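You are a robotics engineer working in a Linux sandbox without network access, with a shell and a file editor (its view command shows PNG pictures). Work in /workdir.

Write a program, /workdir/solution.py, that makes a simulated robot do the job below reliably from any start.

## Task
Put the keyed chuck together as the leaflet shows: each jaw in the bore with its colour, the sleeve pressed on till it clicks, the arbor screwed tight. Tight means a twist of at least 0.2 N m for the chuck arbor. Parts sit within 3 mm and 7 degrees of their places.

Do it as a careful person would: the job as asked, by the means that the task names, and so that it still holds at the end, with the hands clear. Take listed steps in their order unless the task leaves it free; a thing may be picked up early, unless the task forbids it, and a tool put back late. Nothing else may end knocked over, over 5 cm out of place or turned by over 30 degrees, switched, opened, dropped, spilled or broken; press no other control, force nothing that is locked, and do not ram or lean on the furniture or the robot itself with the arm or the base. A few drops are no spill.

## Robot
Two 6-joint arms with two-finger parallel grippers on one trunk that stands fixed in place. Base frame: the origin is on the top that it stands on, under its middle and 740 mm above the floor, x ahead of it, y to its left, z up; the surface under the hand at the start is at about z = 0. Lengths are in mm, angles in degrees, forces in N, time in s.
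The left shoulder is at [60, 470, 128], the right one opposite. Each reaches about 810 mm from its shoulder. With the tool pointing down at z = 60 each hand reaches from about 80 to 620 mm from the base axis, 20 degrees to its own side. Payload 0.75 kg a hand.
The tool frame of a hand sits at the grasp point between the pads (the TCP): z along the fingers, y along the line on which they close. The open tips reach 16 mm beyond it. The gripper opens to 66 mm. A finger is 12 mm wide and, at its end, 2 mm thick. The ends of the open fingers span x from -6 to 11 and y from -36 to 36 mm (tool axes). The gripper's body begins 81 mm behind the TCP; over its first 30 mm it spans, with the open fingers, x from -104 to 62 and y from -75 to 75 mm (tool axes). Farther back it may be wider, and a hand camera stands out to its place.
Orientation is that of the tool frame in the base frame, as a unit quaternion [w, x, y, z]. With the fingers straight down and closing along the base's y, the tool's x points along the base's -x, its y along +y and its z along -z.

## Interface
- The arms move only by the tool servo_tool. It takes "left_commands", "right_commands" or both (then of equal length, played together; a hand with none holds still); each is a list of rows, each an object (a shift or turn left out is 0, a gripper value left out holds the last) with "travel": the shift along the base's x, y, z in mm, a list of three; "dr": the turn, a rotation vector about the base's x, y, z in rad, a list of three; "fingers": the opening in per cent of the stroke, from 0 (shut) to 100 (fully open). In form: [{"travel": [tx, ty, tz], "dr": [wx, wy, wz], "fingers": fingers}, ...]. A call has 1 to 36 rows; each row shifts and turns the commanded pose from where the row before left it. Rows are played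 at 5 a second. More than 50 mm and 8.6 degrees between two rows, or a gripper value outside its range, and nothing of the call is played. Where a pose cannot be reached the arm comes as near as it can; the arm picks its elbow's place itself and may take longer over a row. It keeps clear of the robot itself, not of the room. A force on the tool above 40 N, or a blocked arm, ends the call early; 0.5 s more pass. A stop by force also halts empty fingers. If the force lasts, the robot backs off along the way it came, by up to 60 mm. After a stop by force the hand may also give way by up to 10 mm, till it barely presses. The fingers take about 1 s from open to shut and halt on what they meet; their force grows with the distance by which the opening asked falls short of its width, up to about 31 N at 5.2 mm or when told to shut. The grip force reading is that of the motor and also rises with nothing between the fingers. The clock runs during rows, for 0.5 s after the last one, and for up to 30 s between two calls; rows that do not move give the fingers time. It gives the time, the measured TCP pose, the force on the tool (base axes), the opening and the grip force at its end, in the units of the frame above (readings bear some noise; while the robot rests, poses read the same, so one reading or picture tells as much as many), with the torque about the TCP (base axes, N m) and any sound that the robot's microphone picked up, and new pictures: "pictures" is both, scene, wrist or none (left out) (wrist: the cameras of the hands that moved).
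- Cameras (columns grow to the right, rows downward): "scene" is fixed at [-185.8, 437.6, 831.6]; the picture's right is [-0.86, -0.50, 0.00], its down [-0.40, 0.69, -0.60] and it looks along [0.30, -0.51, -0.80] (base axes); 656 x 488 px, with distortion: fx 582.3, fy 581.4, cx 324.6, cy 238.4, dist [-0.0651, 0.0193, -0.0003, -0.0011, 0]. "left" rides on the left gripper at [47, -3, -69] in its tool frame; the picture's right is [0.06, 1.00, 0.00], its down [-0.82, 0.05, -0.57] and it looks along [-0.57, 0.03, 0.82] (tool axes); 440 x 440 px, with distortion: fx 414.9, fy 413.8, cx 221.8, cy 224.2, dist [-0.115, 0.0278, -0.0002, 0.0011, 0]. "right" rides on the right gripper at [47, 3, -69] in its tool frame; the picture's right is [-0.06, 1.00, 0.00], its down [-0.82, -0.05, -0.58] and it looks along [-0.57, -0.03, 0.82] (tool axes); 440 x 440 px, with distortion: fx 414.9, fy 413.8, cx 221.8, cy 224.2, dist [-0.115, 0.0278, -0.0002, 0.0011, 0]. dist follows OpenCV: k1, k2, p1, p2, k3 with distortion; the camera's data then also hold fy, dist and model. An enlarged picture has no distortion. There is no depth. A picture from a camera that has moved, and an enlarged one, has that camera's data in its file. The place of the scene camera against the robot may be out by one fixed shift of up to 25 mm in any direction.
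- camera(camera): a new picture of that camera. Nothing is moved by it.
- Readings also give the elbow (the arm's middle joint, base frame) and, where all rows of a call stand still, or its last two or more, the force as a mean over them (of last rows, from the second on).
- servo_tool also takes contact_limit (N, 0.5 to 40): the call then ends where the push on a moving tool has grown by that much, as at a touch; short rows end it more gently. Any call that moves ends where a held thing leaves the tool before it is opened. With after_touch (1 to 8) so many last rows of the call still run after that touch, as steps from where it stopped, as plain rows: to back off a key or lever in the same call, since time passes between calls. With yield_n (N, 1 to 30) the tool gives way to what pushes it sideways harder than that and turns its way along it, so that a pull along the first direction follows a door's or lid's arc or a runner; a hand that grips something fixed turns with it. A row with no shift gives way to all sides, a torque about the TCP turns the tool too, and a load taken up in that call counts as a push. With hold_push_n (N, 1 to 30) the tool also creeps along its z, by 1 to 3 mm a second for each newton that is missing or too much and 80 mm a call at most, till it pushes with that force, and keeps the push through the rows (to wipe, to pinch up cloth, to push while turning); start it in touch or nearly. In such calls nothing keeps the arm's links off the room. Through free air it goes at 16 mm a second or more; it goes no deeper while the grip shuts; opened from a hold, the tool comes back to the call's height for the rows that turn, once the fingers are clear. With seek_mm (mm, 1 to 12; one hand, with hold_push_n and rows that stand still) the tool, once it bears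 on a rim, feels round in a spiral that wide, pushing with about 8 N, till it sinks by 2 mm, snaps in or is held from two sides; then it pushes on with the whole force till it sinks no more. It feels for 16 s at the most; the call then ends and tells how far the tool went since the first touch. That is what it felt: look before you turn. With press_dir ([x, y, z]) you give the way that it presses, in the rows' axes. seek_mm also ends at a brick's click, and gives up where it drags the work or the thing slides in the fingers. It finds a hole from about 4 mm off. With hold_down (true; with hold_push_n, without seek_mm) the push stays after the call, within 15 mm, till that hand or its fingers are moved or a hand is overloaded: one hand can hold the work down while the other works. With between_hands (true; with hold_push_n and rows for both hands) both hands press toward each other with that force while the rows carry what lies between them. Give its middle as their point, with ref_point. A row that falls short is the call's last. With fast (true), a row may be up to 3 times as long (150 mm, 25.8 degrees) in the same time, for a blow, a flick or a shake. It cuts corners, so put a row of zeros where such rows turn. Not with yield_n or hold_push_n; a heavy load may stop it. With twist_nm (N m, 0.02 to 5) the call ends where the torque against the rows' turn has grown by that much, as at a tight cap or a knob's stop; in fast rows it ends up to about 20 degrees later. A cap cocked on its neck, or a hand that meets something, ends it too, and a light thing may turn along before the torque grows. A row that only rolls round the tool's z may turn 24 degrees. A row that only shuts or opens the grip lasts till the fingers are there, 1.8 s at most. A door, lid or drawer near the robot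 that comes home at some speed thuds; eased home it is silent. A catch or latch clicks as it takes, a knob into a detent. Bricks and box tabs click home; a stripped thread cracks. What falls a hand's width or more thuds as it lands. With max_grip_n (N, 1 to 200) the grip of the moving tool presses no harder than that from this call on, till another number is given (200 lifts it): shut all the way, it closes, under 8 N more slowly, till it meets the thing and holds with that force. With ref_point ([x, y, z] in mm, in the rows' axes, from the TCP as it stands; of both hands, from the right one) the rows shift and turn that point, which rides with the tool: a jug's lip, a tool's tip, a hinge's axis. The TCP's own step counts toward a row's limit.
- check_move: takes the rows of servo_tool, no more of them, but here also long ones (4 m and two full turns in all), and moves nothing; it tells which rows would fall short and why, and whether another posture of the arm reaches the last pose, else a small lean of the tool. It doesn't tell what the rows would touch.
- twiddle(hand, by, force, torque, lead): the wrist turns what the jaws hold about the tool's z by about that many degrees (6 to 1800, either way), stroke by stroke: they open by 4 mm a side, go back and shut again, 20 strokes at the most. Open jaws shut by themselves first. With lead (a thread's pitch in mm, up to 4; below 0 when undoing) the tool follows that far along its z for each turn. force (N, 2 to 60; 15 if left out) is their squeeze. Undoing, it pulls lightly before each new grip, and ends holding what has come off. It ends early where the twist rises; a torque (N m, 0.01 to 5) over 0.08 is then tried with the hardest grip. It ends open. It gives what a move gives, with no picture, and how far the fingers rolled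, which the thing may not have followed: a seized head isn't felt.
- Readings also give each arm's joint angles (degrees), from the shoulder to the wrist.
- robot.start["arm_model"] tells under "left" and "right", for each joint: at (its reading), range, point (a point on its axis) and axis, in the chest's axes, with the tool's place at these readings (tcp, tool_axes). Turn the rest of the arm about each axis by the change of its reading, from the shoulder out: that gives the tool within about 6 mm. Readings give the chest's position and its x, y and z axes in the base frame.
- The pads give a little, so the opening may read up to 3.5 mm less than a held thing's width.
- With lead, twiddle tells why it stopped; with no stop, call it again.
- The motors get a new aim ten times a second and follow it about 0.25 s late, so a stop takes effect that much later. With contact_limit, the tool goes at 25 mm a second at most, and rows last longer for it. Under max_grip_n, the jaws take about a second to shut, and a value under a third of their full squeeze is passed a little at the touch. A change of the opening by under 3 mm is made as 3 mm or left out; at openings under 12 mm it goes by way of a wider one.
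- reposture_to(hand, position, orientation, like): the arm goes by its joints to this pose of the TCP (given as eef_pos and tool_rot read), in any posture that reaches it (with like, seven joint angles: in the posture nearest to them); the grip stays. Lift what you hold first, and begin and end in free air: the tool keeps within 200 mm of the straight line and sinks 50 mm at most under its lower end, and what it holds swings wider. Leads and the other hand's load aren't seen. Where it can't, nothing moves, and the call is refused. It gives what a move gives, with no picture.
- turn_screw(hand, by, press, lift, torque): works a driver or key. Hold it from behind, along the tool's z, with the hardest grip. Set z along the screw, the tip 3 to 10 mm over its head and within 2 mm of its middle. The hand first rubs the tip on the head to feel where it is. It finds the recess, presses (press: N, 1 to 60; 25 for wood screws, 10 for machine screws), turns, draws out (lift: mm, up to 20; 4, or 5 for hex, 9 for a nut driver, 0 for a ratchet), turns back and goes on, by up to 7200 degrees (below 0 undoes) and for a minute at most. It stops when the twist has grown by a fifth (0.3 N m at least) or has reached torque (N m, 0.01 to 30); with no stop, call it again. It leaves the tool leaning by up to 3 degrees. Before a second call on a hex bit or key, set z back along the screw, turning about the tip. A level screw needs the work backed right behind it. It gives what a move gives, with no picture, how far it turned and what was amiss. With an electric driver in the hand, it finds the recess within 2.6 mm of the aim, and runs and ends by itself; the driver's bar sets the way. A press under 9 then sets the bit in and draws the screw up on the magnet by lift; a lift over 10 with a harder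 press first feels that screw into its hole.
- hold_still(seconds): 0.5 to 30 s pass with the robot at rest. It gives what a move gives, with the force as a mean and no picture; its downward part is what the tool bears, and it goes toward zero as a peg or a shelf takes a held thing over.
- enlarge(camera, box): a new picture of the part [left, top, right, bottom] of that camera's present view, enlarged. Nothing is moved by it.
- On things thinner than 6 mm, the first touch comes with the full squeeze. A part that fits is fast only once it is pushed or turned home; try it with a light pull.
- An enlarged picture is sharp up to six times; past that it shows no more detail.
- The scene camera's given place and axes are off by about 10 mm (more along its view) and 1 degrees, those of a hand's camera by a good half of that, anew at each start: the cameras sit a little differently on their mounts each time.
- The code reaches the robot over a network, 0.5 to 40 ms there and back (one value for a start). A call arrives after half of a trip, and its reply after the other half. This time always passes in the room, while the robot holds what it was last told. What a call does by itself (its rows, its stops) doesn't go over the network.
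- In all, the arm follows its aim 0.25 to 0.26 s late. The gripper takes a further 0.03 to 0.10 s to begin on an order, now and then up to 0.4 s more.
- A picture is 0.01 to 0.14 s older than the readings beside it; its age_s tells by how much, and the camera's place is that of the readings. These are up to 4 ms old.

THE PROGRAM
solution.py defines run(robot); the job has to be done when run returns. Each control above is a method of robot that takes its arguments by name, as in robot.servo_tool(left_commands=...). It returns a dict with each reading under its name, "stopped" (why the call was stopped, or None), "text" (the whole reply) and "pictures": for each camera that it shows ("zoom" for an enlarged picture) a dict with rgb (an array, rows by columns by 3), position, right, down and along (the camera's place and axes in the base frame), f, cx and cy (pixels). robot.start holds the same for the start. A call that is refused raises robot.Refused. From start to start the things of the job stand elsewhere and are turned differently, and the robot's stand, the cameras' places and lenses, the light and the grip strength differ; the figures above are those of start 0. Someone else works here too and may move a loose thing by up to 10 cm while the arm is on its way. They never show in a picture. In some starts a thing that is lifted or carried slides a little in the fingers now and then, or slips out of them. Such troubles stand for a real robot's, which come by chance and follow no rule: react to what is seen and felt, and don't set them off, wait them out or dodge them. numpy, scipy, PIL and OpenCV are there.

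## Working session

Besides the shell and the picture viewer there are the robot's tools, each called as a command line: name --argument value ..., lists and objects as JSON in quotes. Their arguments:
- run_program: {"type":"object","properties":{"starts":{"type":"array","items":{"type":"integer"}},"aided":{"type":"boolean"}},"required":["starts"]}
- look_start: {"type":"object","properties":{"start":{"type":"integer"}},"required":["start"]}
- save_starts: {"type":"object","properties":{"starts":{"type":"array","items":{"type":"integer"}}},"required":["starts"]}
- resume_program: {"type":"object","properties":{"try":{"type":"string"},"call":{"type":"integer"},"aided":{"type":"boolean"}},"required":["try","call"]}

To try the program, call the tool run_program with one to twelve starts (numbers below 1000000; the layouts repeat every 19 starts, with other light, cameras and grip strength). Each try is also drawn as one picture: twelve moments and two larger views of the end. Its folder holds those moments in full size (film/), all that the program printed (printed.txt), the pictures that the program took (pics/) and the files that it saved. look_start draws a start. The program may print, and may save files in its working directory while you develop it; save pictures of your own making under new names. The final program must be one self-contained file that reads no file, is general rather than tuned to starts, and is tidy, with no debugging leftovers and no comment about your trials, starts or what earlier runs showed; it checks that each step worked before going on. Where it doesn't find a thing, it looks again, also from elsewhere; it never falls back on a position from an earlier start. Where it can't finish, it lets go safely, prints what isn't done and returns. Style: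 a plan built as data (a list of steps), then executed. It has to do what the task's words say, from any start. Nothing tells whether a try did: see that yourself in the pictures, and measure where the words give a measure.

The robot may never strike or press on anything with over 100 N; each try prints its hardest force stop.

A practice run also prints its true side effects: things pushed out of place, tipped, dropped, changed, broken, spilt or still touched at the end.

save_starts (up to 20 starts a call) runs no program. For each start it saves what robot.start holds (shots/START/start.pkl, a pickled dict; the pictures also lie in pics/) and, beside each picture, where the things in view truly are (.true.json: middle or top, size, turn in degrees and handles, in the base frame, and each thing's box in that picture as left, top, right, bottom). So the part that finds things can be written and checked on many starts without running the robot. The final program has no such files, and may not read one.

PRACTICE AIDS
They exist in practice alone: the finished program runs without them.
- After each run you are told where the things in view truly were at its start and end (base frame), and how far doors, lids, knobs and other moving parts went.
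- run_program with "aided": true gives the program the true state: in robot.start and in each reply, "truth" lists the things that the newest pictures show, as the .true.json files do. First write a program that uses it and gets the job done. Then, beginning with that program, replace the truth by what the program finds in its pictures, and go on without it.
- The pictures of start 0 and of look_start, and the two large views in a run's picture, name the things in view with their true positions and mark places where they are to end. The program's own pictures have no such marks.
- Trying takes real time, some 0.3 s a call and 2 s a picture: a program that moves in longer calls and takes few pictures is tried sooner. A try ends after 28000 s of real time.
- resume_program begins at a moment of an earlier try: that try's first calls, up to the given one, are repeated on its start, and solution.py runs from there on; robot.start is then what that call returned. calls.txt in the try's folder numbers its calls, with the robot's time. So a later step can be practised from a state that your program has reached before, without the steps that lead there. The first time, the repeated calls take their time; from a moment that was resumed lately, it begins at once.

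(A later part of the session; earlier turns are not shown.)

View /workdir/tmp/a.png

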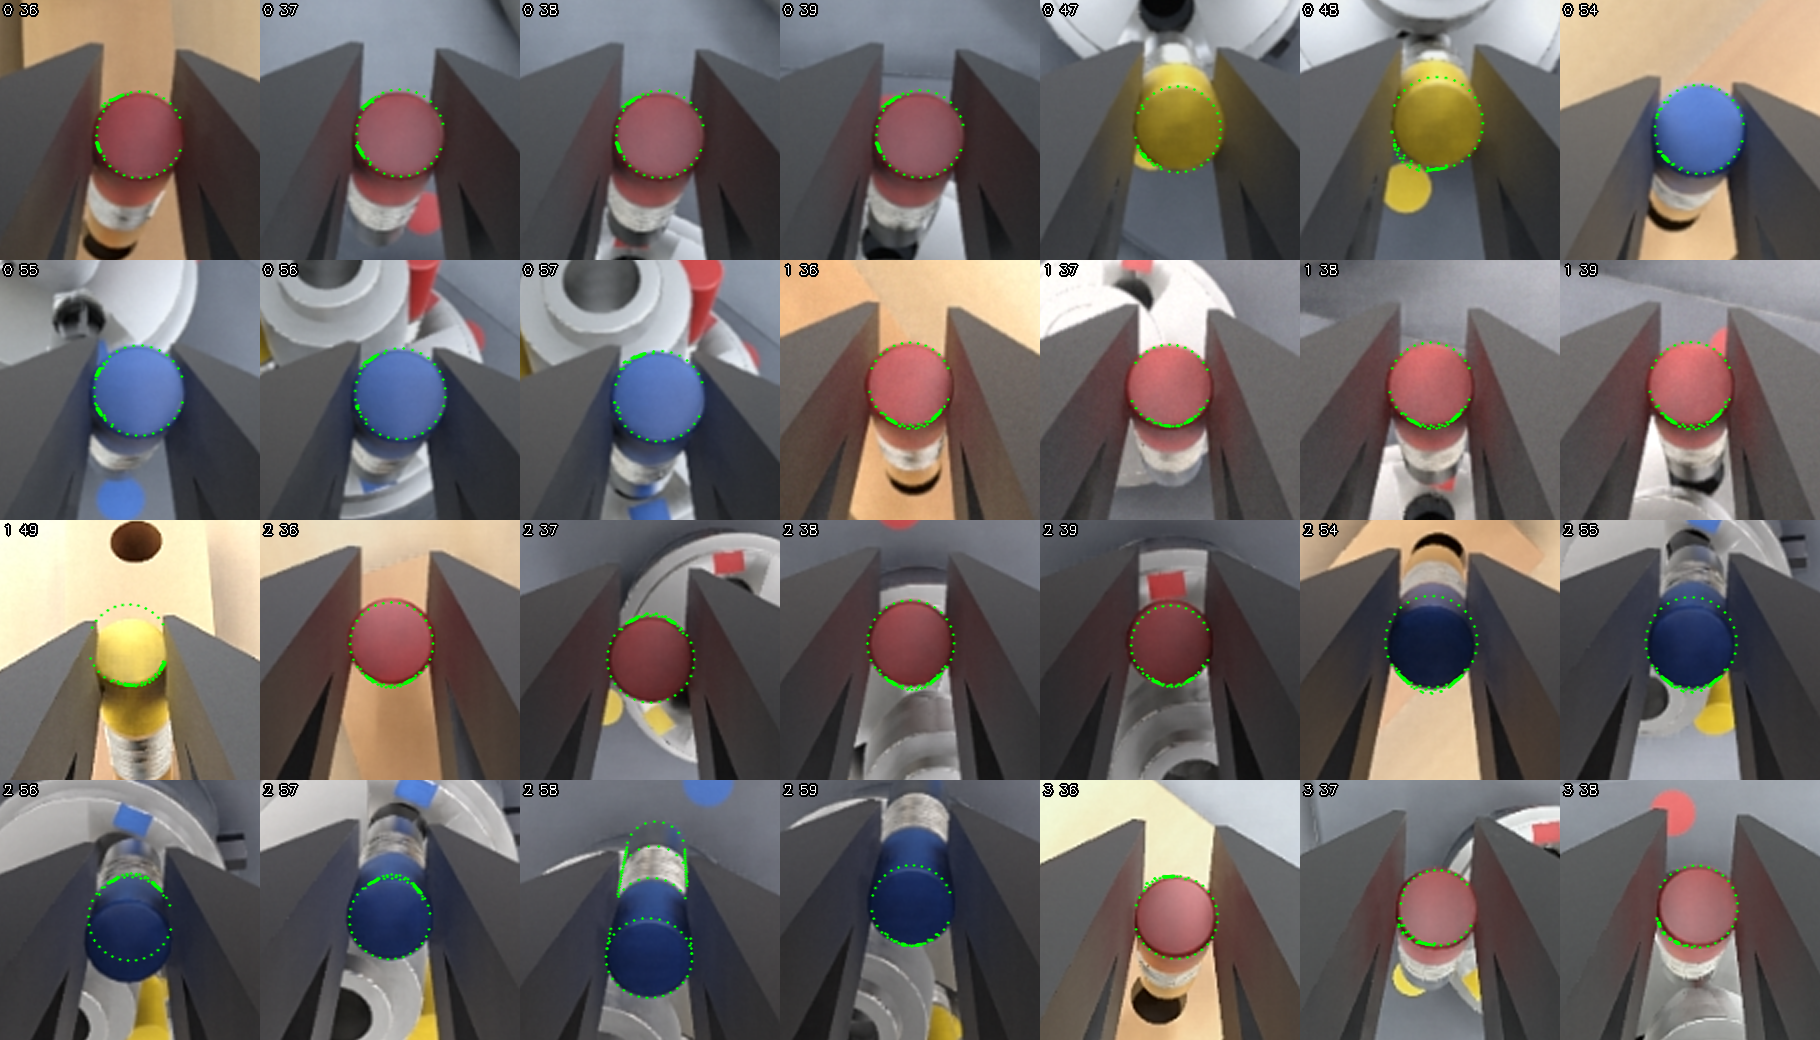

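```bash
cd /workdir && wc -l src/*.py && ls
```

```text
    88 src/a_base.py
   242 src/b_shapes.py
   279 src/c_vision.py
   153 src/d_model.py
   104 src/e_find.py
   178 src/f_hand.py
   369 src/g_world.py
   623 src/h_job.py
  2036 total
__pycache__
an1.py
an10.py
an11.py
an12.py
an13.py
an14.py
an15.py
an16.py
an17.py
an18.py
an19.py
an2.py
an20.py
an3.py
an4.py
an5.py
an6.py
an7.py
an8.py
an9.py
build.py
dev.py
devrun.py
ed.py
full.py
geo1.py
geo2.py
geo3.py
geo4.py
geo5.py
geo6.py
held.py
lib.py
mont.py
o
off.py
pics
runs
s
sends.py
shots
show.py
solution.py
src
start0
survey.py
t.py
tmp
tools.py
```

```bash
cd /workdir && cat src/a_base.py src/b_shapes.py src/c_vision.py
```

```text
"""Assembles the keyed chuck: jaws, split nut halves, sleeve, back ring and arbor.

Poses are 4 x 4 matrices, lengths are in mm and angles in degrees unless a name says otherwise.
"""
import collections
import contextlib
import copy
import functools
import itertools

import cv2
import numpy as np
from scipy.optimize import least_squares
from scipy.spatial.transform import Rotation

# ---------------------------------------------------------------- rigid motions

X, Y, Z = np.eye(3)
inv = np.linalg.inv
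norm = np.linalg.norm


def unit(v):
    return v / (norm(v, axis=-1, keepdims=True) + 1e-12)


def rotation(vector):
    """Rotation matrix of a rotation vector in rad."""
    return cv2.Rodrigues(np.array(vector, float))[0]


def rotvec(matrix):
    return Rotation.from_matrix(matrix[:3, :3]).as_rotvec()


def frame(rot=np.eye(3), at=(0, 0, 0)):
    pose = np.eye(4)
    pose[:3, :3], pose[:3, 3] = rot, at
    return pose


def shift(*offset):
    return frame(at=np.ravel(offset))


def turn(axis, degrees, about=(0, 0, 0)):
    rot = rotation(np.radians(degrees) * np.asarray(axis))
    return frame(rot, about - rot @ about)


def motion(step):
    """The pose of a small step: rotation vector in rad, then shift."""
    return frame(rotation(step[:3]), step[3:6])


def step_of(pose):
    return np.r_[rotvec(pose), pose[:3, 3]]


def apply(pose, points):
    return np.asarray(points, float) @ pose[:3, :3].T + pose[:3, 3]


def angle(a, b):
    return np.degrees(np.arccos(np.clip(np.dot(unit(a), unit(b)), -1, 1)))


def heading(v):
    return np.degrees(np.arctan2(v[1], v[0]))


def wrap(degrees, period=360):
    return (degrees + period / 2) % period - period / 2


def align(a, b):
    """The smallest turn that takes direction a to direction b."""
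    axis = np.cross(a, b)
    return turn(unit(axis) if norm(axis) > 1e-9 else unit(np.cross(a, (1, 2, 3))), angle(a, b))


def blend(a, b, share):
    return frame(rotation(share * rotvec(b @ inv(a))) @ a[:3, :3], a[:3, 3] + share * (b[:3, 3] - a[:3, 3]))


def gap(a, b):
    """Distance and angle between two poses."""
    return norm(a[:3, 3] - b[:3, 3]), np.degrees(norm(rotvec(a @ inv(b))))


# ---------------------------------------------------------------- shapes
# An edge is a row of six numbers: a point and the direction of the edge there.


def circle(radius, z, centre=(0, 0), span=360, pitch=2.2):
    count = max(12, int(np.radians(span) * radius / pitch))
    a = np.radians((np.arange(count) + .5) / count * span - span / 2)
    return np.c_[centre[0] + radius * np.cos(a), centre[1] + radius * np.sin(a), 0 * a + z, -np.sin(a), np.cos(a), 0 * a]


def line(a, b, pitch=2.2):
    a, b = np.array(a, float), np.array(b, float)
    count = max(2, int(norm(b - a) / pitch))
    return np.c_[a + (np.arange(count)[:, None] + .5) / count * (b - a), np.tile(unit(b - a), (count, 1))]


def polygon(corners, pitch=2.2):
    return np.vstack([line(corners[i - 1], corners[i], pitch) for i in range(len(corners))])


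def rectangle(x0, x1, y0, y1, z, pitch=2.2):
    return polygon([(x0, y0, z), (x1, y0, z), (x1, y1, z), (x0, y1, z)], pitch)


def lattice(*ranges):
    return np.stack(np.meshgrid(*ranges, indexing='ij'), -1).reshape(-1, len(ranges))


def rings(*spots, span=360, pitch=3):
    """Points on circles given as (radius, z)."""
    return np.vstack([circle(r, z, span=span, pitch=pitch)[:, :3] for r, z in spots])


def placed(pose, edges):
    return np.c_[apply(pose, edges[:, :3]), edges[:, 3:] @ pose[:3, :3].T]


class Lathe:
    """A solid turned about z from a closed (radius, z) profile; with `cut`, only its part at x > cut."""

    def __init__(self, profile, cut=None):
        self.profile, self.cut = np.array(profile, float), cut
        self.low = np.array([0, self.profile[:, 1].min()]) - 12
        mask = np.zeros(np.int32((self.profile.max(0) + 12 - self.low) * 10)[::-1], np.uint8)
        for side in (1, -1):
            cv2.fillPoly(mask, [np.int32(np.round((self.profile * (side, 1) - self.low) * 10))], 1)
        self.field = (cv2.distanceTransform(1 - mask, cv2.DIST_L2, 5) - cv2.distanceTransform(mask, cv2.DIST_L2, 5)) / 10

    def distance(self, p):
        r, z = (np.hypot(p[..., 0], p[..., 1]) - self.low[0]) * 10 + .5, (p[..., 2] - self.low[1]) * 10 + .5
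        i, j = np.clip(z, 0, len(self.field) - 1), np.minimum(r, self.field.shape[1] - 1)
        d, beyond = self.field[i.astype(int), j.astype(int)], np.hypot(z - i, r - j) / 10
        d = np.where(beyond > 0, np.maximum(d, beyond + 12), d)
        return d if self.cut is None else np.maximum(d, self.cut - p[..., 0])

    def points(self):
        rim = np.vstack([line((*a, 0), (*b, 0), 4)[:, :2] for a, b in zip(self.profile, np.roll(self.profile, 1, 0)) if a[0] + b[0]])
        spots = [spot for spot in np.r_[self.profile, rim[::2]] if spot[0] > 0]
        return rings(*spots, span=360 if self.cut is None else 184, pitch=4)


class Block:
    def __init__(self, x0, x1, y0, y1, z0, z1):
        self.low, self.high = np.array([x0, y0, z0], float), np.array([x1, y1, z1], float)

    def distance(self, p):
        d = np.maximum(self.low - p, p - self.high)
        return norm(np.maximum(d, 0), axis=-1) + np.minimum(d.max(-1), 0)

    def points(self, pitch=18):
        points = lattice(*(np.linspace(a, b, 2 + int((b - a) / pitch)) for a, b in zip(self.low, self.high)))
        return points[self.distance(points) > -.01]


class Wedge:
    """A convex solid from faces given as (outward normal, point)."""

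    def __init__(self, faces):
        self.normals = unit(np.array([normal for normal, _ in faces], float))
        self.levels = (self.normals * [point for _, point in faces]).sum(1)

    def distance(self, p):
        return (p @ self.normals.T - self.levels).max(-1)


class Shape:
    """Edges to be matched in pictures, round walls that give outlines, and solids that hide and collide.

    `skin` lists points by their paint; `grain` holds edges that are there in kind but not in a known place.
    """

    def __init__(self, curves, walls, solids, middle, reach, skin=None, grain=()):
        self.curves, self.grain = np.vstack([np.zeros((0, 6)), *curves]), np.vstack([np.zeros((0, 6)), *grain])
        self.walls, self.solids, self.skin = walls, solids, skin or {}
        self.middle, self.reach = np.array(middle, float), reach
        self.round = isinstance(solids[0], Lathe) and solids[0].cut is None and len(solids) == 1

    def points(self):
        return np.vstack([solid.points() for solid in self.solids])

    def distance(self, points):
        return np.min([solid.distance(points) for solid in self.solids], axis=0)

    def edges(self, eye):
        found = [self.curves]
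        for r0, z0, r1, z1 in self.walls:
            facing = (r0 + (r1 - r0) / (z1 - z0) * (eye[2] - z0)) / (np.hypot(*eye[:2]) + 1e-9)
            for side in (1, -1) if abs(facing) < 1 else ():
                a = np.arctan2(eye[1], eye[0]) + side * np.arccos(facing)
                c, s = np.cos(a), np.sin(a)
                if self.solids[0].cut is None or c > .03:
                    found.append(line((r0 * c, r0 * s, z0), (r1 * c, r1 * s, z1), 1.4))
        return np.vstack(found)

    def hides(self, points, eye):
        """Which of the points (own frame) cannot be seen from the eye."""
        way = unit(eye - points)
        along = ((self.middle - points) * way).sum(1)
        half = np.sqrt(np.maximum(self.reach ** 2 - norm(self.middle - points, axis=1) ** 2 + along ** 2, 0))
        t, end = np.maximum(along - half, .4), np.minimum(along + half, norm(eye - points, axis=1))
        hidden = np.zeros(len(points), bool)
        live = np.flatnonzero((half > 0) & (t < end))
        while len(live):
            d = self.distance(points[live] + way[live] * t[live, None])
            hidden[live[d < -.25]] = True
            t[live] += np.maximum(d + .25, np.clip(t[live] / 25, .5, 2))
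            live = live[(d >= -.25) & (t[live] < end[live])]
        return hidden


# The chuck body's frame: the origin on the table under its axis, the red bore towards +y.
STAND_TOP, FLANGE, COLLAR, SHOULDER, SPIGOT = 19.85, 56.8, 62.0, 95.85, 100.5
BORE_RADIUS, BORE_LEAN, DOT_RADIUS = 13.65, 13.5, 39.1
PITCH = 1
BORES = {'red': 90, 'yellow': 210, 'blue': 330}


def body_shape():
    curves = [rectangle(-54, 54, -49.1, 49.1, STAND_TOP, 4), circle(24.35, COLLAR), circle(27.45, FLANGE), circle(27.45, 54.1, pitch=4),
              circle(11.93, SHOULDER), circle(7.86, SPIGOT, pitch=1.6), circle(5.1, SPIGOT, pitch=1.2)]
    skin = {}
    for colour, azimuth in BORES.items():
        marks = [circle(5.5, STAND_TOP, (DOT_RADIUS, 0), pitch=1.2), rectangle(19.8, 24.2, -3.2, 3.2, COLLAR, 1.2),
                 circle(4.96, COLLAR, (BORE_RADIUS, 0))]
        curves += [placed(turn(Z, azimuth), mark) for mark in marks]
        skin[colour] = apply(turn(Z, azimuth), rings((3, STAND_TOP)) + X * DOT_RADIUS)
    profile = [(0, 19), (24.9, 19), (24.9, 45), (19.6, 45), (19.6, 54.1), (27.45, 54.1), (27.45, FLANGE), (24.35, FLANGE),
               (24.35, COLLAR), (7.6, COLLAR), (11.93, 79.6), (11.93, SHOULDER), (7.86, SHOULDER), (7.86, SPIGOT), (0, SPIGOT)]
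    walls = [(11.93, 79.6, 11.93, SHOULDER), (7.6, COLLAR, 11.93, 79.6), (24.9, STAND_TOP, 24.9, 45)]
    solids = [Lathe(profile), Block(-54, 54, -49.1, 49.1, 0, STAND_TOP), Block(-4, 4, -33, -24, 27, 36)]
    return Shape(curves, walls, solids, (0, 0, 25), 80, skin)


def jaw_shape(colour):
    curves = [circle(4.62, 54, pitch=.9), circle(4.62, 39, pitch=1.1), circle(4.7, 23.8, pitch=1.4), circle(4.6, 8, pitch=1.4)]
    walls = [(4.62, 38.7, 4.62, 54), (4.55, 9, 4.55, 38.7), (1.8, 1, 4.5, 8)]
    solid = Lathe([(0, 0), (1.5, 0), (4.5, 8), (4.5, 54), (0, 54)])
    skin = {colour: rings((2, 54), (4.5, 51), (4.5, 47), (4.5, 42)), 'grey': rings((4.5, 34), (4.5, 28))}
    return Shape(curves, walls, [solid], (0, 0, 27), 28, skin)


def half_shape():
    profile, span = [(19.4, 0), (24.5, 0), (24.5, 8.3), (23.6, 10), (21.9, 10)], 176.8
    curves = [circle(r, z, span=span, pitch=pitch) for (r, z), pitch in zip(profile, (1.8, 1.8, 2.5, 3.5, 1.8))]
    curves += [placed(turn(Z, side * span / 2), polygon([(r, 0, z) for r, z in profile], 1)) for side in (1, -1)]
    skin = {'yellow': rings((22.7, 10), (22, 0), (24.5, 4), (20.6, 4.8), span=170, pitch=4)}
    return Shape(curves, [(24.5, 0, 24.5, 8.3)], [Lathe(profile, .6)], (12.5, 0, 5), 28, skin)


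def sleeve_shape():
    curves = [circle(27.2, 37.9, pitch=3), circle(26.25, 39, pitch=3), circle(12.4, 39, pitch=1.5), circle(27.2, 0, pitch=6),
              circle(24.9, 0, pitch=6)]
    solid = Lathe([(24.9, 0), (27.3, 0), (27.3, 37.9), (26.25, 39), (12.4, 39), (12.4, 36), (24.9, 36)])
    skin = {'grey': rings((16, 39), (23, 39), pitch=8), 'dark': rings((27.3, 12), (27.3, 26), pitch=10)}
    return Shape(curves, [(27.4, 5, 27.4, 37)], [solid], (0, 0, 19.5), 34, skin)


def ring_shape():
    curves = [circle(16, 4.6, pitch=1.5), circle(16, .4, pitch=1.5), circle(9.1, 5), circle(8.3, 4.2), circle(9.1, 0), circle(8.3, .8)]
    solid = Lathe([(9.1, 0), (15.6, 0), (16, .4), (16, 4.6), (15.6, 5), (9.1, 5), (8.3, 4.2), (8.3, .8)])
    return Shape(curves, [(16, .4, 16, 4.6)], [solid], (0, 0, 2.5), 17, {'yellow': rings((12.5, 5), (12.5, 0), (16, 2.5), pitch=4)})


def arbor_shape():
    curves = [circle(13, 14, pitch=1.6), circle(13, 30, pitch=1.6), circle(5.6, 66, pitch=1.2), circle(4.3, 0, pitch=1.6),
              circle(6, 30)]
    walls = [(4.8, 1, 4.8, 14), (13, 14, 13, 30), (6, 30, 6, 65.5)]
    solid = Lathe([(0, 0), (4, 0), (4.8, 1), (4.8, 14), (13, 14), (13, 30), (6, 30), (6, 65.5), (5.5, 66), (0, 66)])
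    grain = [line(point, point + 12 * Z, 3) for point in rings((13, 16), pitch=4)]
    skin = {'grey': rings((13, 18), (13, 26), (6, 40), (6, 58), (9.5, 30), pitch=6)}
    return Shape(curves, walls, [solid], (0, 0, 33), 35, skin, grain)


def board_shape(fitting, holes, peg=()):
    x0, x1, y0, y1, _, top = fitting
    curves = [rectangle(-95, 95, -95, 87, 9, 6), rectangle(-95, 95, 87, 95, 25, 6), rectangle(x0, x1, y0, y1, top, 4)]
    solids = [Block(-95, 95, -95, 95, 0, 9), Block(-95, 95, 87, 95, 0, 25), Block(*fitting), *peg]
    return Shape(curves + [circle(5.2, top, hole) for hole in holes], [], solids, (0, 0, 9), 140)


def leaflet_shape():
    foot, knee = np.array([(-210, -96, 0), (210, -96, 0)]), 60 * np.array([0, .577, 1])
    solid = Wedge([((0, -1, .577), foot[0]), (-X, -255 * X), (X, 255 * X), (Z, 265 * Z), (Y, 97 * Y), (-Z, foot[0])])
    return Shape([line(*foot, 5), *(line(end, end + knee, 5) for end in foot)], [], [solid], (0, -96, 0), 400)


def finger_corners(width, depth, side):
    """The four corners of a finger's cross-section at a depth behind its tip."""
    inner, outer = width / 2 + .07 * depth, width / 2 + min(.25 + .376 * depth, 24)
    return np.array([(x, side * y, TIP - depth) for x in (-5.2 - .287 * depth, 5.2 + .228 * depth) for y in (inner, outer)])


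def fingers_shape(width):
    curves, solids = [], []
    for side in (1, -1):
        near, middle, far = (finger_corners(width, depth, side) for depth in (0, 30, 50))
        curves += [line(near[0], near[2], .8), line(near[0], far[0], 1.5), line(near[3], middle[3], 1.5)]
        solids.append(Wedge([(Z, near[0]), (-Z, -70 * Z), ((-1, 0, .287), near[0] - .3 * X), ((1, 0, .228), near[2] + .3 * X),
                             ((0, -side, -.07), near[0] - .3 * side * Y), ((0, side, .376), near[1] + .8 * side * Y)]))
    return Shape(curves, [], solids, (0, 0, 0), 95)


@functools.cache
def hand_points(width):
    """Points on the fingers, and on the bulk behind them, in the grip's frame."""
    fingers = []
    for side, depth in itertools.product((1, -1), (0, 3, 6, 10, 14, 19, 25, 32, 40, 50, 62, 75)):
        corners = finger_corners(width, depth, side) + np.outer([0, 1, 0, 1], side * Y) * max(0, 1.5 - depth / 4)
        fingers += [corners[:2] + share * (corners[2:] - corners[:2]) for share in np.linspace(0, 1, 3 + depth // 16)]
    bulk = [Block(-32, 30, -77, 77, -112, -72), Block(30, 66, -14, 14, -95, -62), Block(-110, -32, -30, 30, -150, -98),
            Block(-38, 38, -38, 38, -230, -112)]
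    return np.vstack(fingers), np.vstack([block.points(24) for block in bulk])


TIP = 16
BODY, HALF, SLEEVE, RING, ARBOR = body_shape(), half_shape(), sleeve_shape(), ring_shape(), arbor_shape()
LEAFLET = leaflet_shape()
JAW_BOARD = board_shape((-70, 70, 30, 60, 0, 31), [])
SLEEVE_BOARD = board_shape((-5, 25, 30, 60, 0, 25), [(10, 45)], [Block(40, 56, -48, -32, 0, 16.5), Block(43, 53, -45, -35, 0, 22)])


# ---------------------------------------------------------------- pictures


def sample(image, uv):
    uv = np.asarray(uv, np.float32)
    flat = uv.reshape(-1, uv.shape[-2], 2)
    out = cv2.remap(image, flat[..., 0], flat[..., 1], cv2.INTER_LINEAR, borderMode=cv2.BORDER_REPLICATE)
    return out.reshape(uv.shape[:-1] + image.shape[2:])


def ramp(value, low, high):
< truncated lines 344-353 >
...sin(a)) for a in np.arange(8) * np.pi / 8])]
    disc, maps = cv2.getStructuringElement(cv2.MORPH_ELLIPSE, (2 * int(blur / 2) + 1,) * 2), []
    for k, across in enumerate(slopes):
        clear = np.clip((across - 1.5 * slopes[k - 4] - .004) / (across + .02), 0, 1)
        maps.append(cv2.GaussianBlur(cv2.dilate(clear, disc), (0, 0), max(.4, blur / 3)))
    return np.array(maps) - .7 * np.mean(maps, 0)


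def direction_bins(normal):
    return np.int32(np.round(np.arctan2(normal[..., 1], normal[..., 0]) / (np.pi / 8))) % 8


class View:
    """One picture with its lens, the camera's pose, and the (shape, pose) pairs that the hand puts in front of it."""

    def __init__(self, picture, pose):
        self.rgb, self.pose, self.covers = np.asarray(picture['rgb']), pose, []
        self.size = np.array(self.rgb.shape[1::-1])
        self.focal = np.array([picture['f'], picture.get('fy', picture['f'])])
        self.centre = np.array([picture['cx'], picture['cy']])
        self.dist = np.array(picture.get('dist', [0] * 5), float)
        self.tone = cv2.GaussianBlur(np.log(self.rgb.astype(np.float32) + 25), (0, 0), .7)

    def paints(self):
        """For each paint, how much each pixel looks like it (up to 1; below 0 for a wrong colour)."""
        red, green, blue = self.tone.transpose(2, 0, 1)
        warm, gold = red - green, green - blue
        plain = (np.abs(warm) < .12) & (np.abs(gold + .03) < .14) & (self.rgb.max(2) < 245) & (green > 4.5)
        warm, gold = (chroma - np.float32(np.median(np.r_[chroma[plain], np.zeros(2000)])) for chroma in (warm, gold))
        hues = {'red': ramp(warm - np.abs(gold), .1, .28), 'yellow': ramp(gold - 1.2 * np.abs(warm - .05), .28, .48),
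                'blue': ramp(-warm - gold, .2, .36) * ramp(blue, 4.4, 4.7)}
        return {**{name: 2 * hue - sum(hues.values()) for name, hue in hues.items()},
                'grey': ramp(np.abs(warm + gold - .05), .38, .24), 'dark': ramp(green, 4.9, 4.5)}

    def facing(self):
        return facing(self.tone, 3)

    def project(self, points):
        points = (points - self.pose[:3, 3]) @ self.pose[:3, :3]
        x = np.clip(points[..., :2] / np.maximum(points[..., 2:], 1), -1.5, 1.5)
        k1, k2, p1, p2, _ = self.dist
        a, b = x[..., :1], x[..., 1:]
        r2 = a * a + b * b
        x = x * (1 + k1 * r2 + k2 * r2 ** 2) + np.concatenate(
            [2 * p1 * a * b + p2 * (r2 + 2 * a * a), p1 * (r2 + 2 * b * b) + 2 * p2 * a * b], -1)
        return x * self.focal + self.centre

    def ray(self, uv):
        x = cv2.undistortPoints(np.reshape((uv - self.centre) / self.focal, (1, 1, 2)), np.eye(3), self.dist)
        return self.pose[:3, :3] @ unit(np.r_[x.ravel(), 1])

    def at_height(self, uv, z):
        way = self.ray(uv)
        return self.pose[:3, 3] + way * (z - self.pose[2, 3]) / min(way[2], -.05)

    def blobs(self, paint, least, most):
        count, _, stats, centres = cv2.connectedComponentsWithStats(np.uint8(self.paints[paint] > .5))
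        return [centres[k] for k in range(1, count) if least <= stats[k, cv2.CC_STAT_AREA] <= most]

    def holds(self, uv, margin=3):
        return ((uv > margin) & (uv < self.size - 1 - margin)).all(-1)

    def shows(self, points, covers):
        seen = self.holds(self.project(points)) & (points[:, 2] > -3)
        for shape, pose in [*covers, *self.covers]:
            back = inv(pose)
            seen[seen] = ~shape.hides(apply(back, points[seen]), apply(back, self.pose[:3, 3]))
        return seen

    def outline(self, shape, pose, covers=()):
        """The shape's edges that this picture should show; covers are (shape, pose) pairs that may hide it."""
        edges = shape.edges(apply(inv(pose), self.pose[:3, 3]))
        return edges[self.shows(apply(pose, edges[:, :3]), [(shape, pose), *covers])]

    def normals(self, edges, pose):
        edges = placed(pose, edges)
        uv = self.project(edges[:, :3])
        along = unit(self.project(edges[:, :3] + .01 * edges[:, 3:]) - uv)
        return uv, np.c_[-along[:, 1], along[:, 0]]

    def nearest_edges(self, uv, normal, reach):
        """Offset along each normal to the likeliest edge within reach pixels, and that edge's contrast."""
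        steps = np.arange(-reach - 1, reach + 1.01, .5)
        grid = uv[:, None] + normal[:, None] * steps[:, None]
        along = np.c_[normal[:, 1], -normal[:, 0]][:, None]
        tone = sum(sample(self.tone, grid + k * along) for k in (-2, -1, 0, 1, 2)) / 5
        slope = norm(tone[:, 2:] - tone[:, :-2], axis=2)
        a, b, c, steps = slope[:, :-2], slope[:, 1:-1], slope[:, 2:], steps[2:-2]
        merit = np.sqrt(np.minimum(b, .4)) * (b >= a) * (b >= c) * np.exp(-1.5 * (steps / reach) ** 2)
        best = np.arange(len(uv)), merit.argmax(1)
        fine = .25 * (a[best] - c[best]) / np.minimum(a[best] - 2 * b[best] + c[best], -1e-6)
        return steps[best[1]] + np.clip(fine, -.5, .5), b[best] * (merit[best] > 0)

    def pull(self, edges, pose, reach):
        """Normal equations for the step (in the shape's frame) that lays its edges on the picture's."""
        if len(edges) < 4:
            return np.zeros((6, 6)), np.zeros(6)
        uv, normal = self.normals(edges, pose)
        offset, contrast = self.nearest_edges(uv, normal, reach)
        points = apply(pose, edges[:, :3])
        slope = np.stack([((self.project(points + .01 * axis) - uv) * normal).sum(1) / .01 for axis in pose[:3, :3].T], 1)
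        jacobian = np.c_[np.cross(edges[:, :3], slope), slope]
        weight = ramp(contrast, .02, .06) / (1 + (3 * offset / reach) ** 2) / reach ** 2
        return jacobian.T * weight @ jacobian, jacobian.T * weight @ offset

    def slide(self, shape, pose, pixels, covers=(), scales=(1,)):
        """The pose, shifted across and along the view, whose edges fit best."""
        edges, eye = self.outline(shape, pose, covers), self.pose[:3, 3]
        maps = np.pad(self.facing, ((0, 0), (pixels,) * 2, (pixels,) * 2))
        sight, best = apply(pose, shape.middle) - eye, (0, pose)
        for scale in scales:
            trial = shift(sight * (scale - 1)) @ pose
            uv, normal = self.normals(edges, trial)
            inside = self.holds(uv, 0)
            score = np.zeros((2 * pixels + 1,) * 2, np.float32)
            for (u, v), k in zip(np.int32(uv[inside] + .5), direction_bins(normal[inside])):
                score += maps[k, v:v + 2 * pixels + 1, u:u + 2 * pixels + 1]
            if score.max() > best[0]:
                move = np.array(np.unravel_index(score.argmax(), score.shape))[::-1] - pixels
                way, level = self.ray(self.project(eye + sight) + move), self.pose[:3, 2]
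                best = score.max(), shift((way * (sight @ level) / (way @ level) - sight) * scale) @ trial
        return best[1]

    def agreement(self, edges, pose):
        """For each edge, how well the picture shows it just there and in that direction (0 to 1)."""
        if not len(edges):
            return np.zeros(0)
        uv, normal = self.normals(edges, pose)
        offset, contrast = self.nearest_edges(uv, normal, 3)
        there, along = uv + normal * offset[:, None], np.c_[normal[:, 1], -normal[:, 0]]
        across, lengthwise = (norm(sample(self.tone, there + way) - sample(self.tone, there - way), axis=1) for way in (normal, along))
        return ramp(contrast, .02, .05) * np.exp(-(offset / 1.4) ** 2) * ramp(lengthwise / (across + 1e-6), 1, .4)

    def painted(self, shape, pose, covers=()):
        """For each visible point of the skin, how well it has its paint."""
        marks = [np.zeros(0)]
        for paint, points in shape.skin.items():
            points = apply(pose, points)
            points = points[self.shows(points, [(shape, pose), *covers])]
            if len(points):
                marks.append(sample(self.paints[paint], self.project(points)))
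        return np.concatenate(marks)


Match = collections.namedtuple('Match', 'pose share paint count information')


def stiffness(shape, pose, spread, axes=np.eye(3)):
    """The weight matrix of a doubt (degrees, mm; one or three of each, along the axes) about a shape's middle."""
    carry = np.kron(np.eye(2), axes.T @ pose[:3, :3]) @ np.block([[np.eye(3), np.zeros((3, 3))], [np.cross(shape.middle, np.eye(3)), np.eye(3)]])
    return carry.T / np.r_[np.radians(spread[0]) * np.ones(3), spread[1] * np.ones(3)] ** 2 @ carry


def fit(views, shape, pose, spread, covers=(), reaches=(8, 5, 3, 2), axes=np.eye(3), slop=(.15, .5), guess=None):
    """Lays a shape's edges on those of the pictures, each of which may be off by the slop.

    The Match tells the share of the visible edges and of the paint that the pictures bear out.
    """
    prior, tie, believed = stiffness(shape, pose, spread, axes), stiffness(shape, pose, slop), pose
    pose, own = pose if guess is None else guess, np.zeros((len(views), 6))
    for i, reach in enumerate(reaches):
        if i % 2 == 0:
            outlines = [view.outline(shape, pose, covers) for view in views]
        for _ in range(3):
            terms = [view.pull(edges, pose @ motion(step), reach) for view, edges, step in zip(views, outlines, own)]
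            terms = [(h, g + h @ step, inv(h + tie)) for (h, g), step in zip(terms, own)]
            common = np.linalg.solve(prior + sum(tie @ soft @ h for h, _, soft in terms),
                                     sum(tie @ soft @ g for _, g, soft in terms) - prior @ step_of(inv(believed) @ pose))
            pose, own = pose @ motion(common), [soft @ (g - h @ common) for h, g, soft in terms]
    marks = np.concatenate([view.agreement(edges, pose @ motion(step)) for view, edges, step in zip(views, outlines, own)])
    paint = np.concatenate([view.painted(shape, pose @ motion(step), covers) for view, step in zip(views, own)])
    return Match(pose, marks.sum() / (len(marks) + 4), (paint.sum() + .5) / (len(paint) + 1), len(marks), sum(h for h, _, _ in terms))


class Chart:
    """The edges and paints of several pictures from above, drawn level by level on a grid over the table.

    The edges of `known` things are left out.
    """
    BORDER, LEVEL = 60, 3

    def __init__(self, views, box, cell, known=()):
        self.views, self.cell, self.levels = views, cell, {}
        self.grid = np.stack(np.meshgrid(np.arange(box[0], box[1], cell), np.arange(box[2], box[3], cell)), -1)
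        self.clear, self.kept = [], np.ones(self.grid.shape[:2], np.float32)
        for view in views:
            pixels = lattice(*[np.arange(2, view.size[0], 8)] * 2)[:, ::-1]
            far = view.pose[:3, 3] + 150 * unit(np.c_[(pixels - view.centre) / view.focal, np.ones(len(pixels))]) @ view.pose[:3, :3].T
            hidden = np.zeros(len(far), bool)
            for shape, pose in view.covers:
                hidden |= shape.hides(apply(inv(pose), far), apply(inv(pose), view.pose[:3, 3]))
            hidden = cv2.dilate(np.float32(hidden).reshape(int(np.sqrt(len(far))), -1), np.ones((3, 3)))
            clear = cv2.resize(1 - hidden, tuple(view.size))
            for shape, pose in known:
                points = apply(pose, shape.curves[:, :3])
                for top, foot in zip(*(np.int32(view.project(points - drop * Z)) for drop in (0, 9))):
                    cv2.line(clear, tuple(top), tuple(foot), 0, 8)
            self.clear.append(clear)

    def level(self, index):
        if index not in self.levels:
            points = np.dstack([self.grid, np.full(self.grid.shape[:2], index * self.LEVEL)])
            total, count = 0, 0
            for view, clear in zip(self.views, self.clear):
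                uv = view.project(points)
                seen = sample(clear, uv) * view.holds(uv)
                maps = [*facing(sample(view.tone, uv), 2), *(sample(paint, uv) for paint in view.paints.values())]
                total, count = total + np.array(maps) * seen, count + seen
            self.levels[index] = np.pad(np.float32(total / (count + .25)) * self.kept, ((0, 0), (self.BORDER,) * 2, (self.BORDER,) * 2))
        return self.levels[index]

    def forget(self, points):
        """Blanks the chart around some points."""
        for u, v in np.int32((points[:, :2] - self.grid[0, 0]) / self.cell):
            cv2.circle(self.kept, (int(u), int(v)), int(6 / self.cell), 0, -1)
        for level in self.levels.values():
            level *= np.pad(self.kept, self.BORDER)

    def score(self, shape, pose):
        """How well the shape fits at each cell, with its middle there and its turn and height as in the pose."""
        pose = shift(*-apply(pose, shape.middle)[:2], 0) @ pose
        eye, (rows, columns) = apply(inv(pose), 350 * Z), self.grid.shape[:2]
        edges = np.vstack([shape.edges(eye), shape.grain])
        edges = placed(pose, edges[~shape.hides(edges[:, :3], eye)])
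        edges = edges[np.abs(edges[:, 5]) < .85]
        edges = edges[::1 + len(edges) // 110]
        bins = direction_bins(np.c_[-edges[:, 4], edges[:, 3]])
        weights = (np.abs(wrap(bins[:, None] - bins, 8)) < 1.5).sum(1) ** -.7
        layers = [(edges[:, :3], bins, weights / weights.sum() * len(edges) / (len(edges) + 15))]
        for paint, points in shape.skin.items():
            points = apply(pose, points[~shape.hides(points, eye)])
            weight = (.15 if paint in ('grey', 'dark') else .5) / (len(points) + 1)
            layers.append((points, itertools.repeat(8 + list(self.views[0].paints).index(paint)), itertools.repeat(weight)))
        score = np.zeros((rows, columns), np.float32)
        for points, channels, weights in layers:
            for (u, v, k), channel, weight in zip(np.int32(np.round(points / (self.cell, self.cell, self.LEVEL))), channels, weights):
                score += float(weight) * self.level(k)[channel, self.BORDER + v:, self.BORDER + u:][:rows, :columns]
        return score

    def peaks(self, shape, groups, places, each, allowed=True):
        """The best places for a shape that may lie in any of the poses, shifted over the table.

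        For each place, it lists one pose from each of the groups that fit best there.
        """
        scores = [np.array([self.score(shape, pose) * allowed for pose in poses], np.float16) for poses in groups]
        best, found = np.max([score.max(0) for score in scores], 0), []
        while len(found) < places and best.max() > 0:
            distance, guesses = norm(self.grid - self.grid.reshape(-1, 2)[best.argmax()], axis=2), []
            for poses, score in zip(groups, scores):
                near = score[:, distance < 14]
                k, cell = np.unravel_index(near.argmax(), near.shape)
                guesses.append((near.max(), shift(*self.grid[distance < 14][cell] - apply(poses[k], shape.middle)[:2], 0) @ poses[k]))
            found.append([pose for _, pose in sorted(guesses, key=lambda guess: -guess[0])[:each]])
            best[distance < 24] = 0
        return found
```

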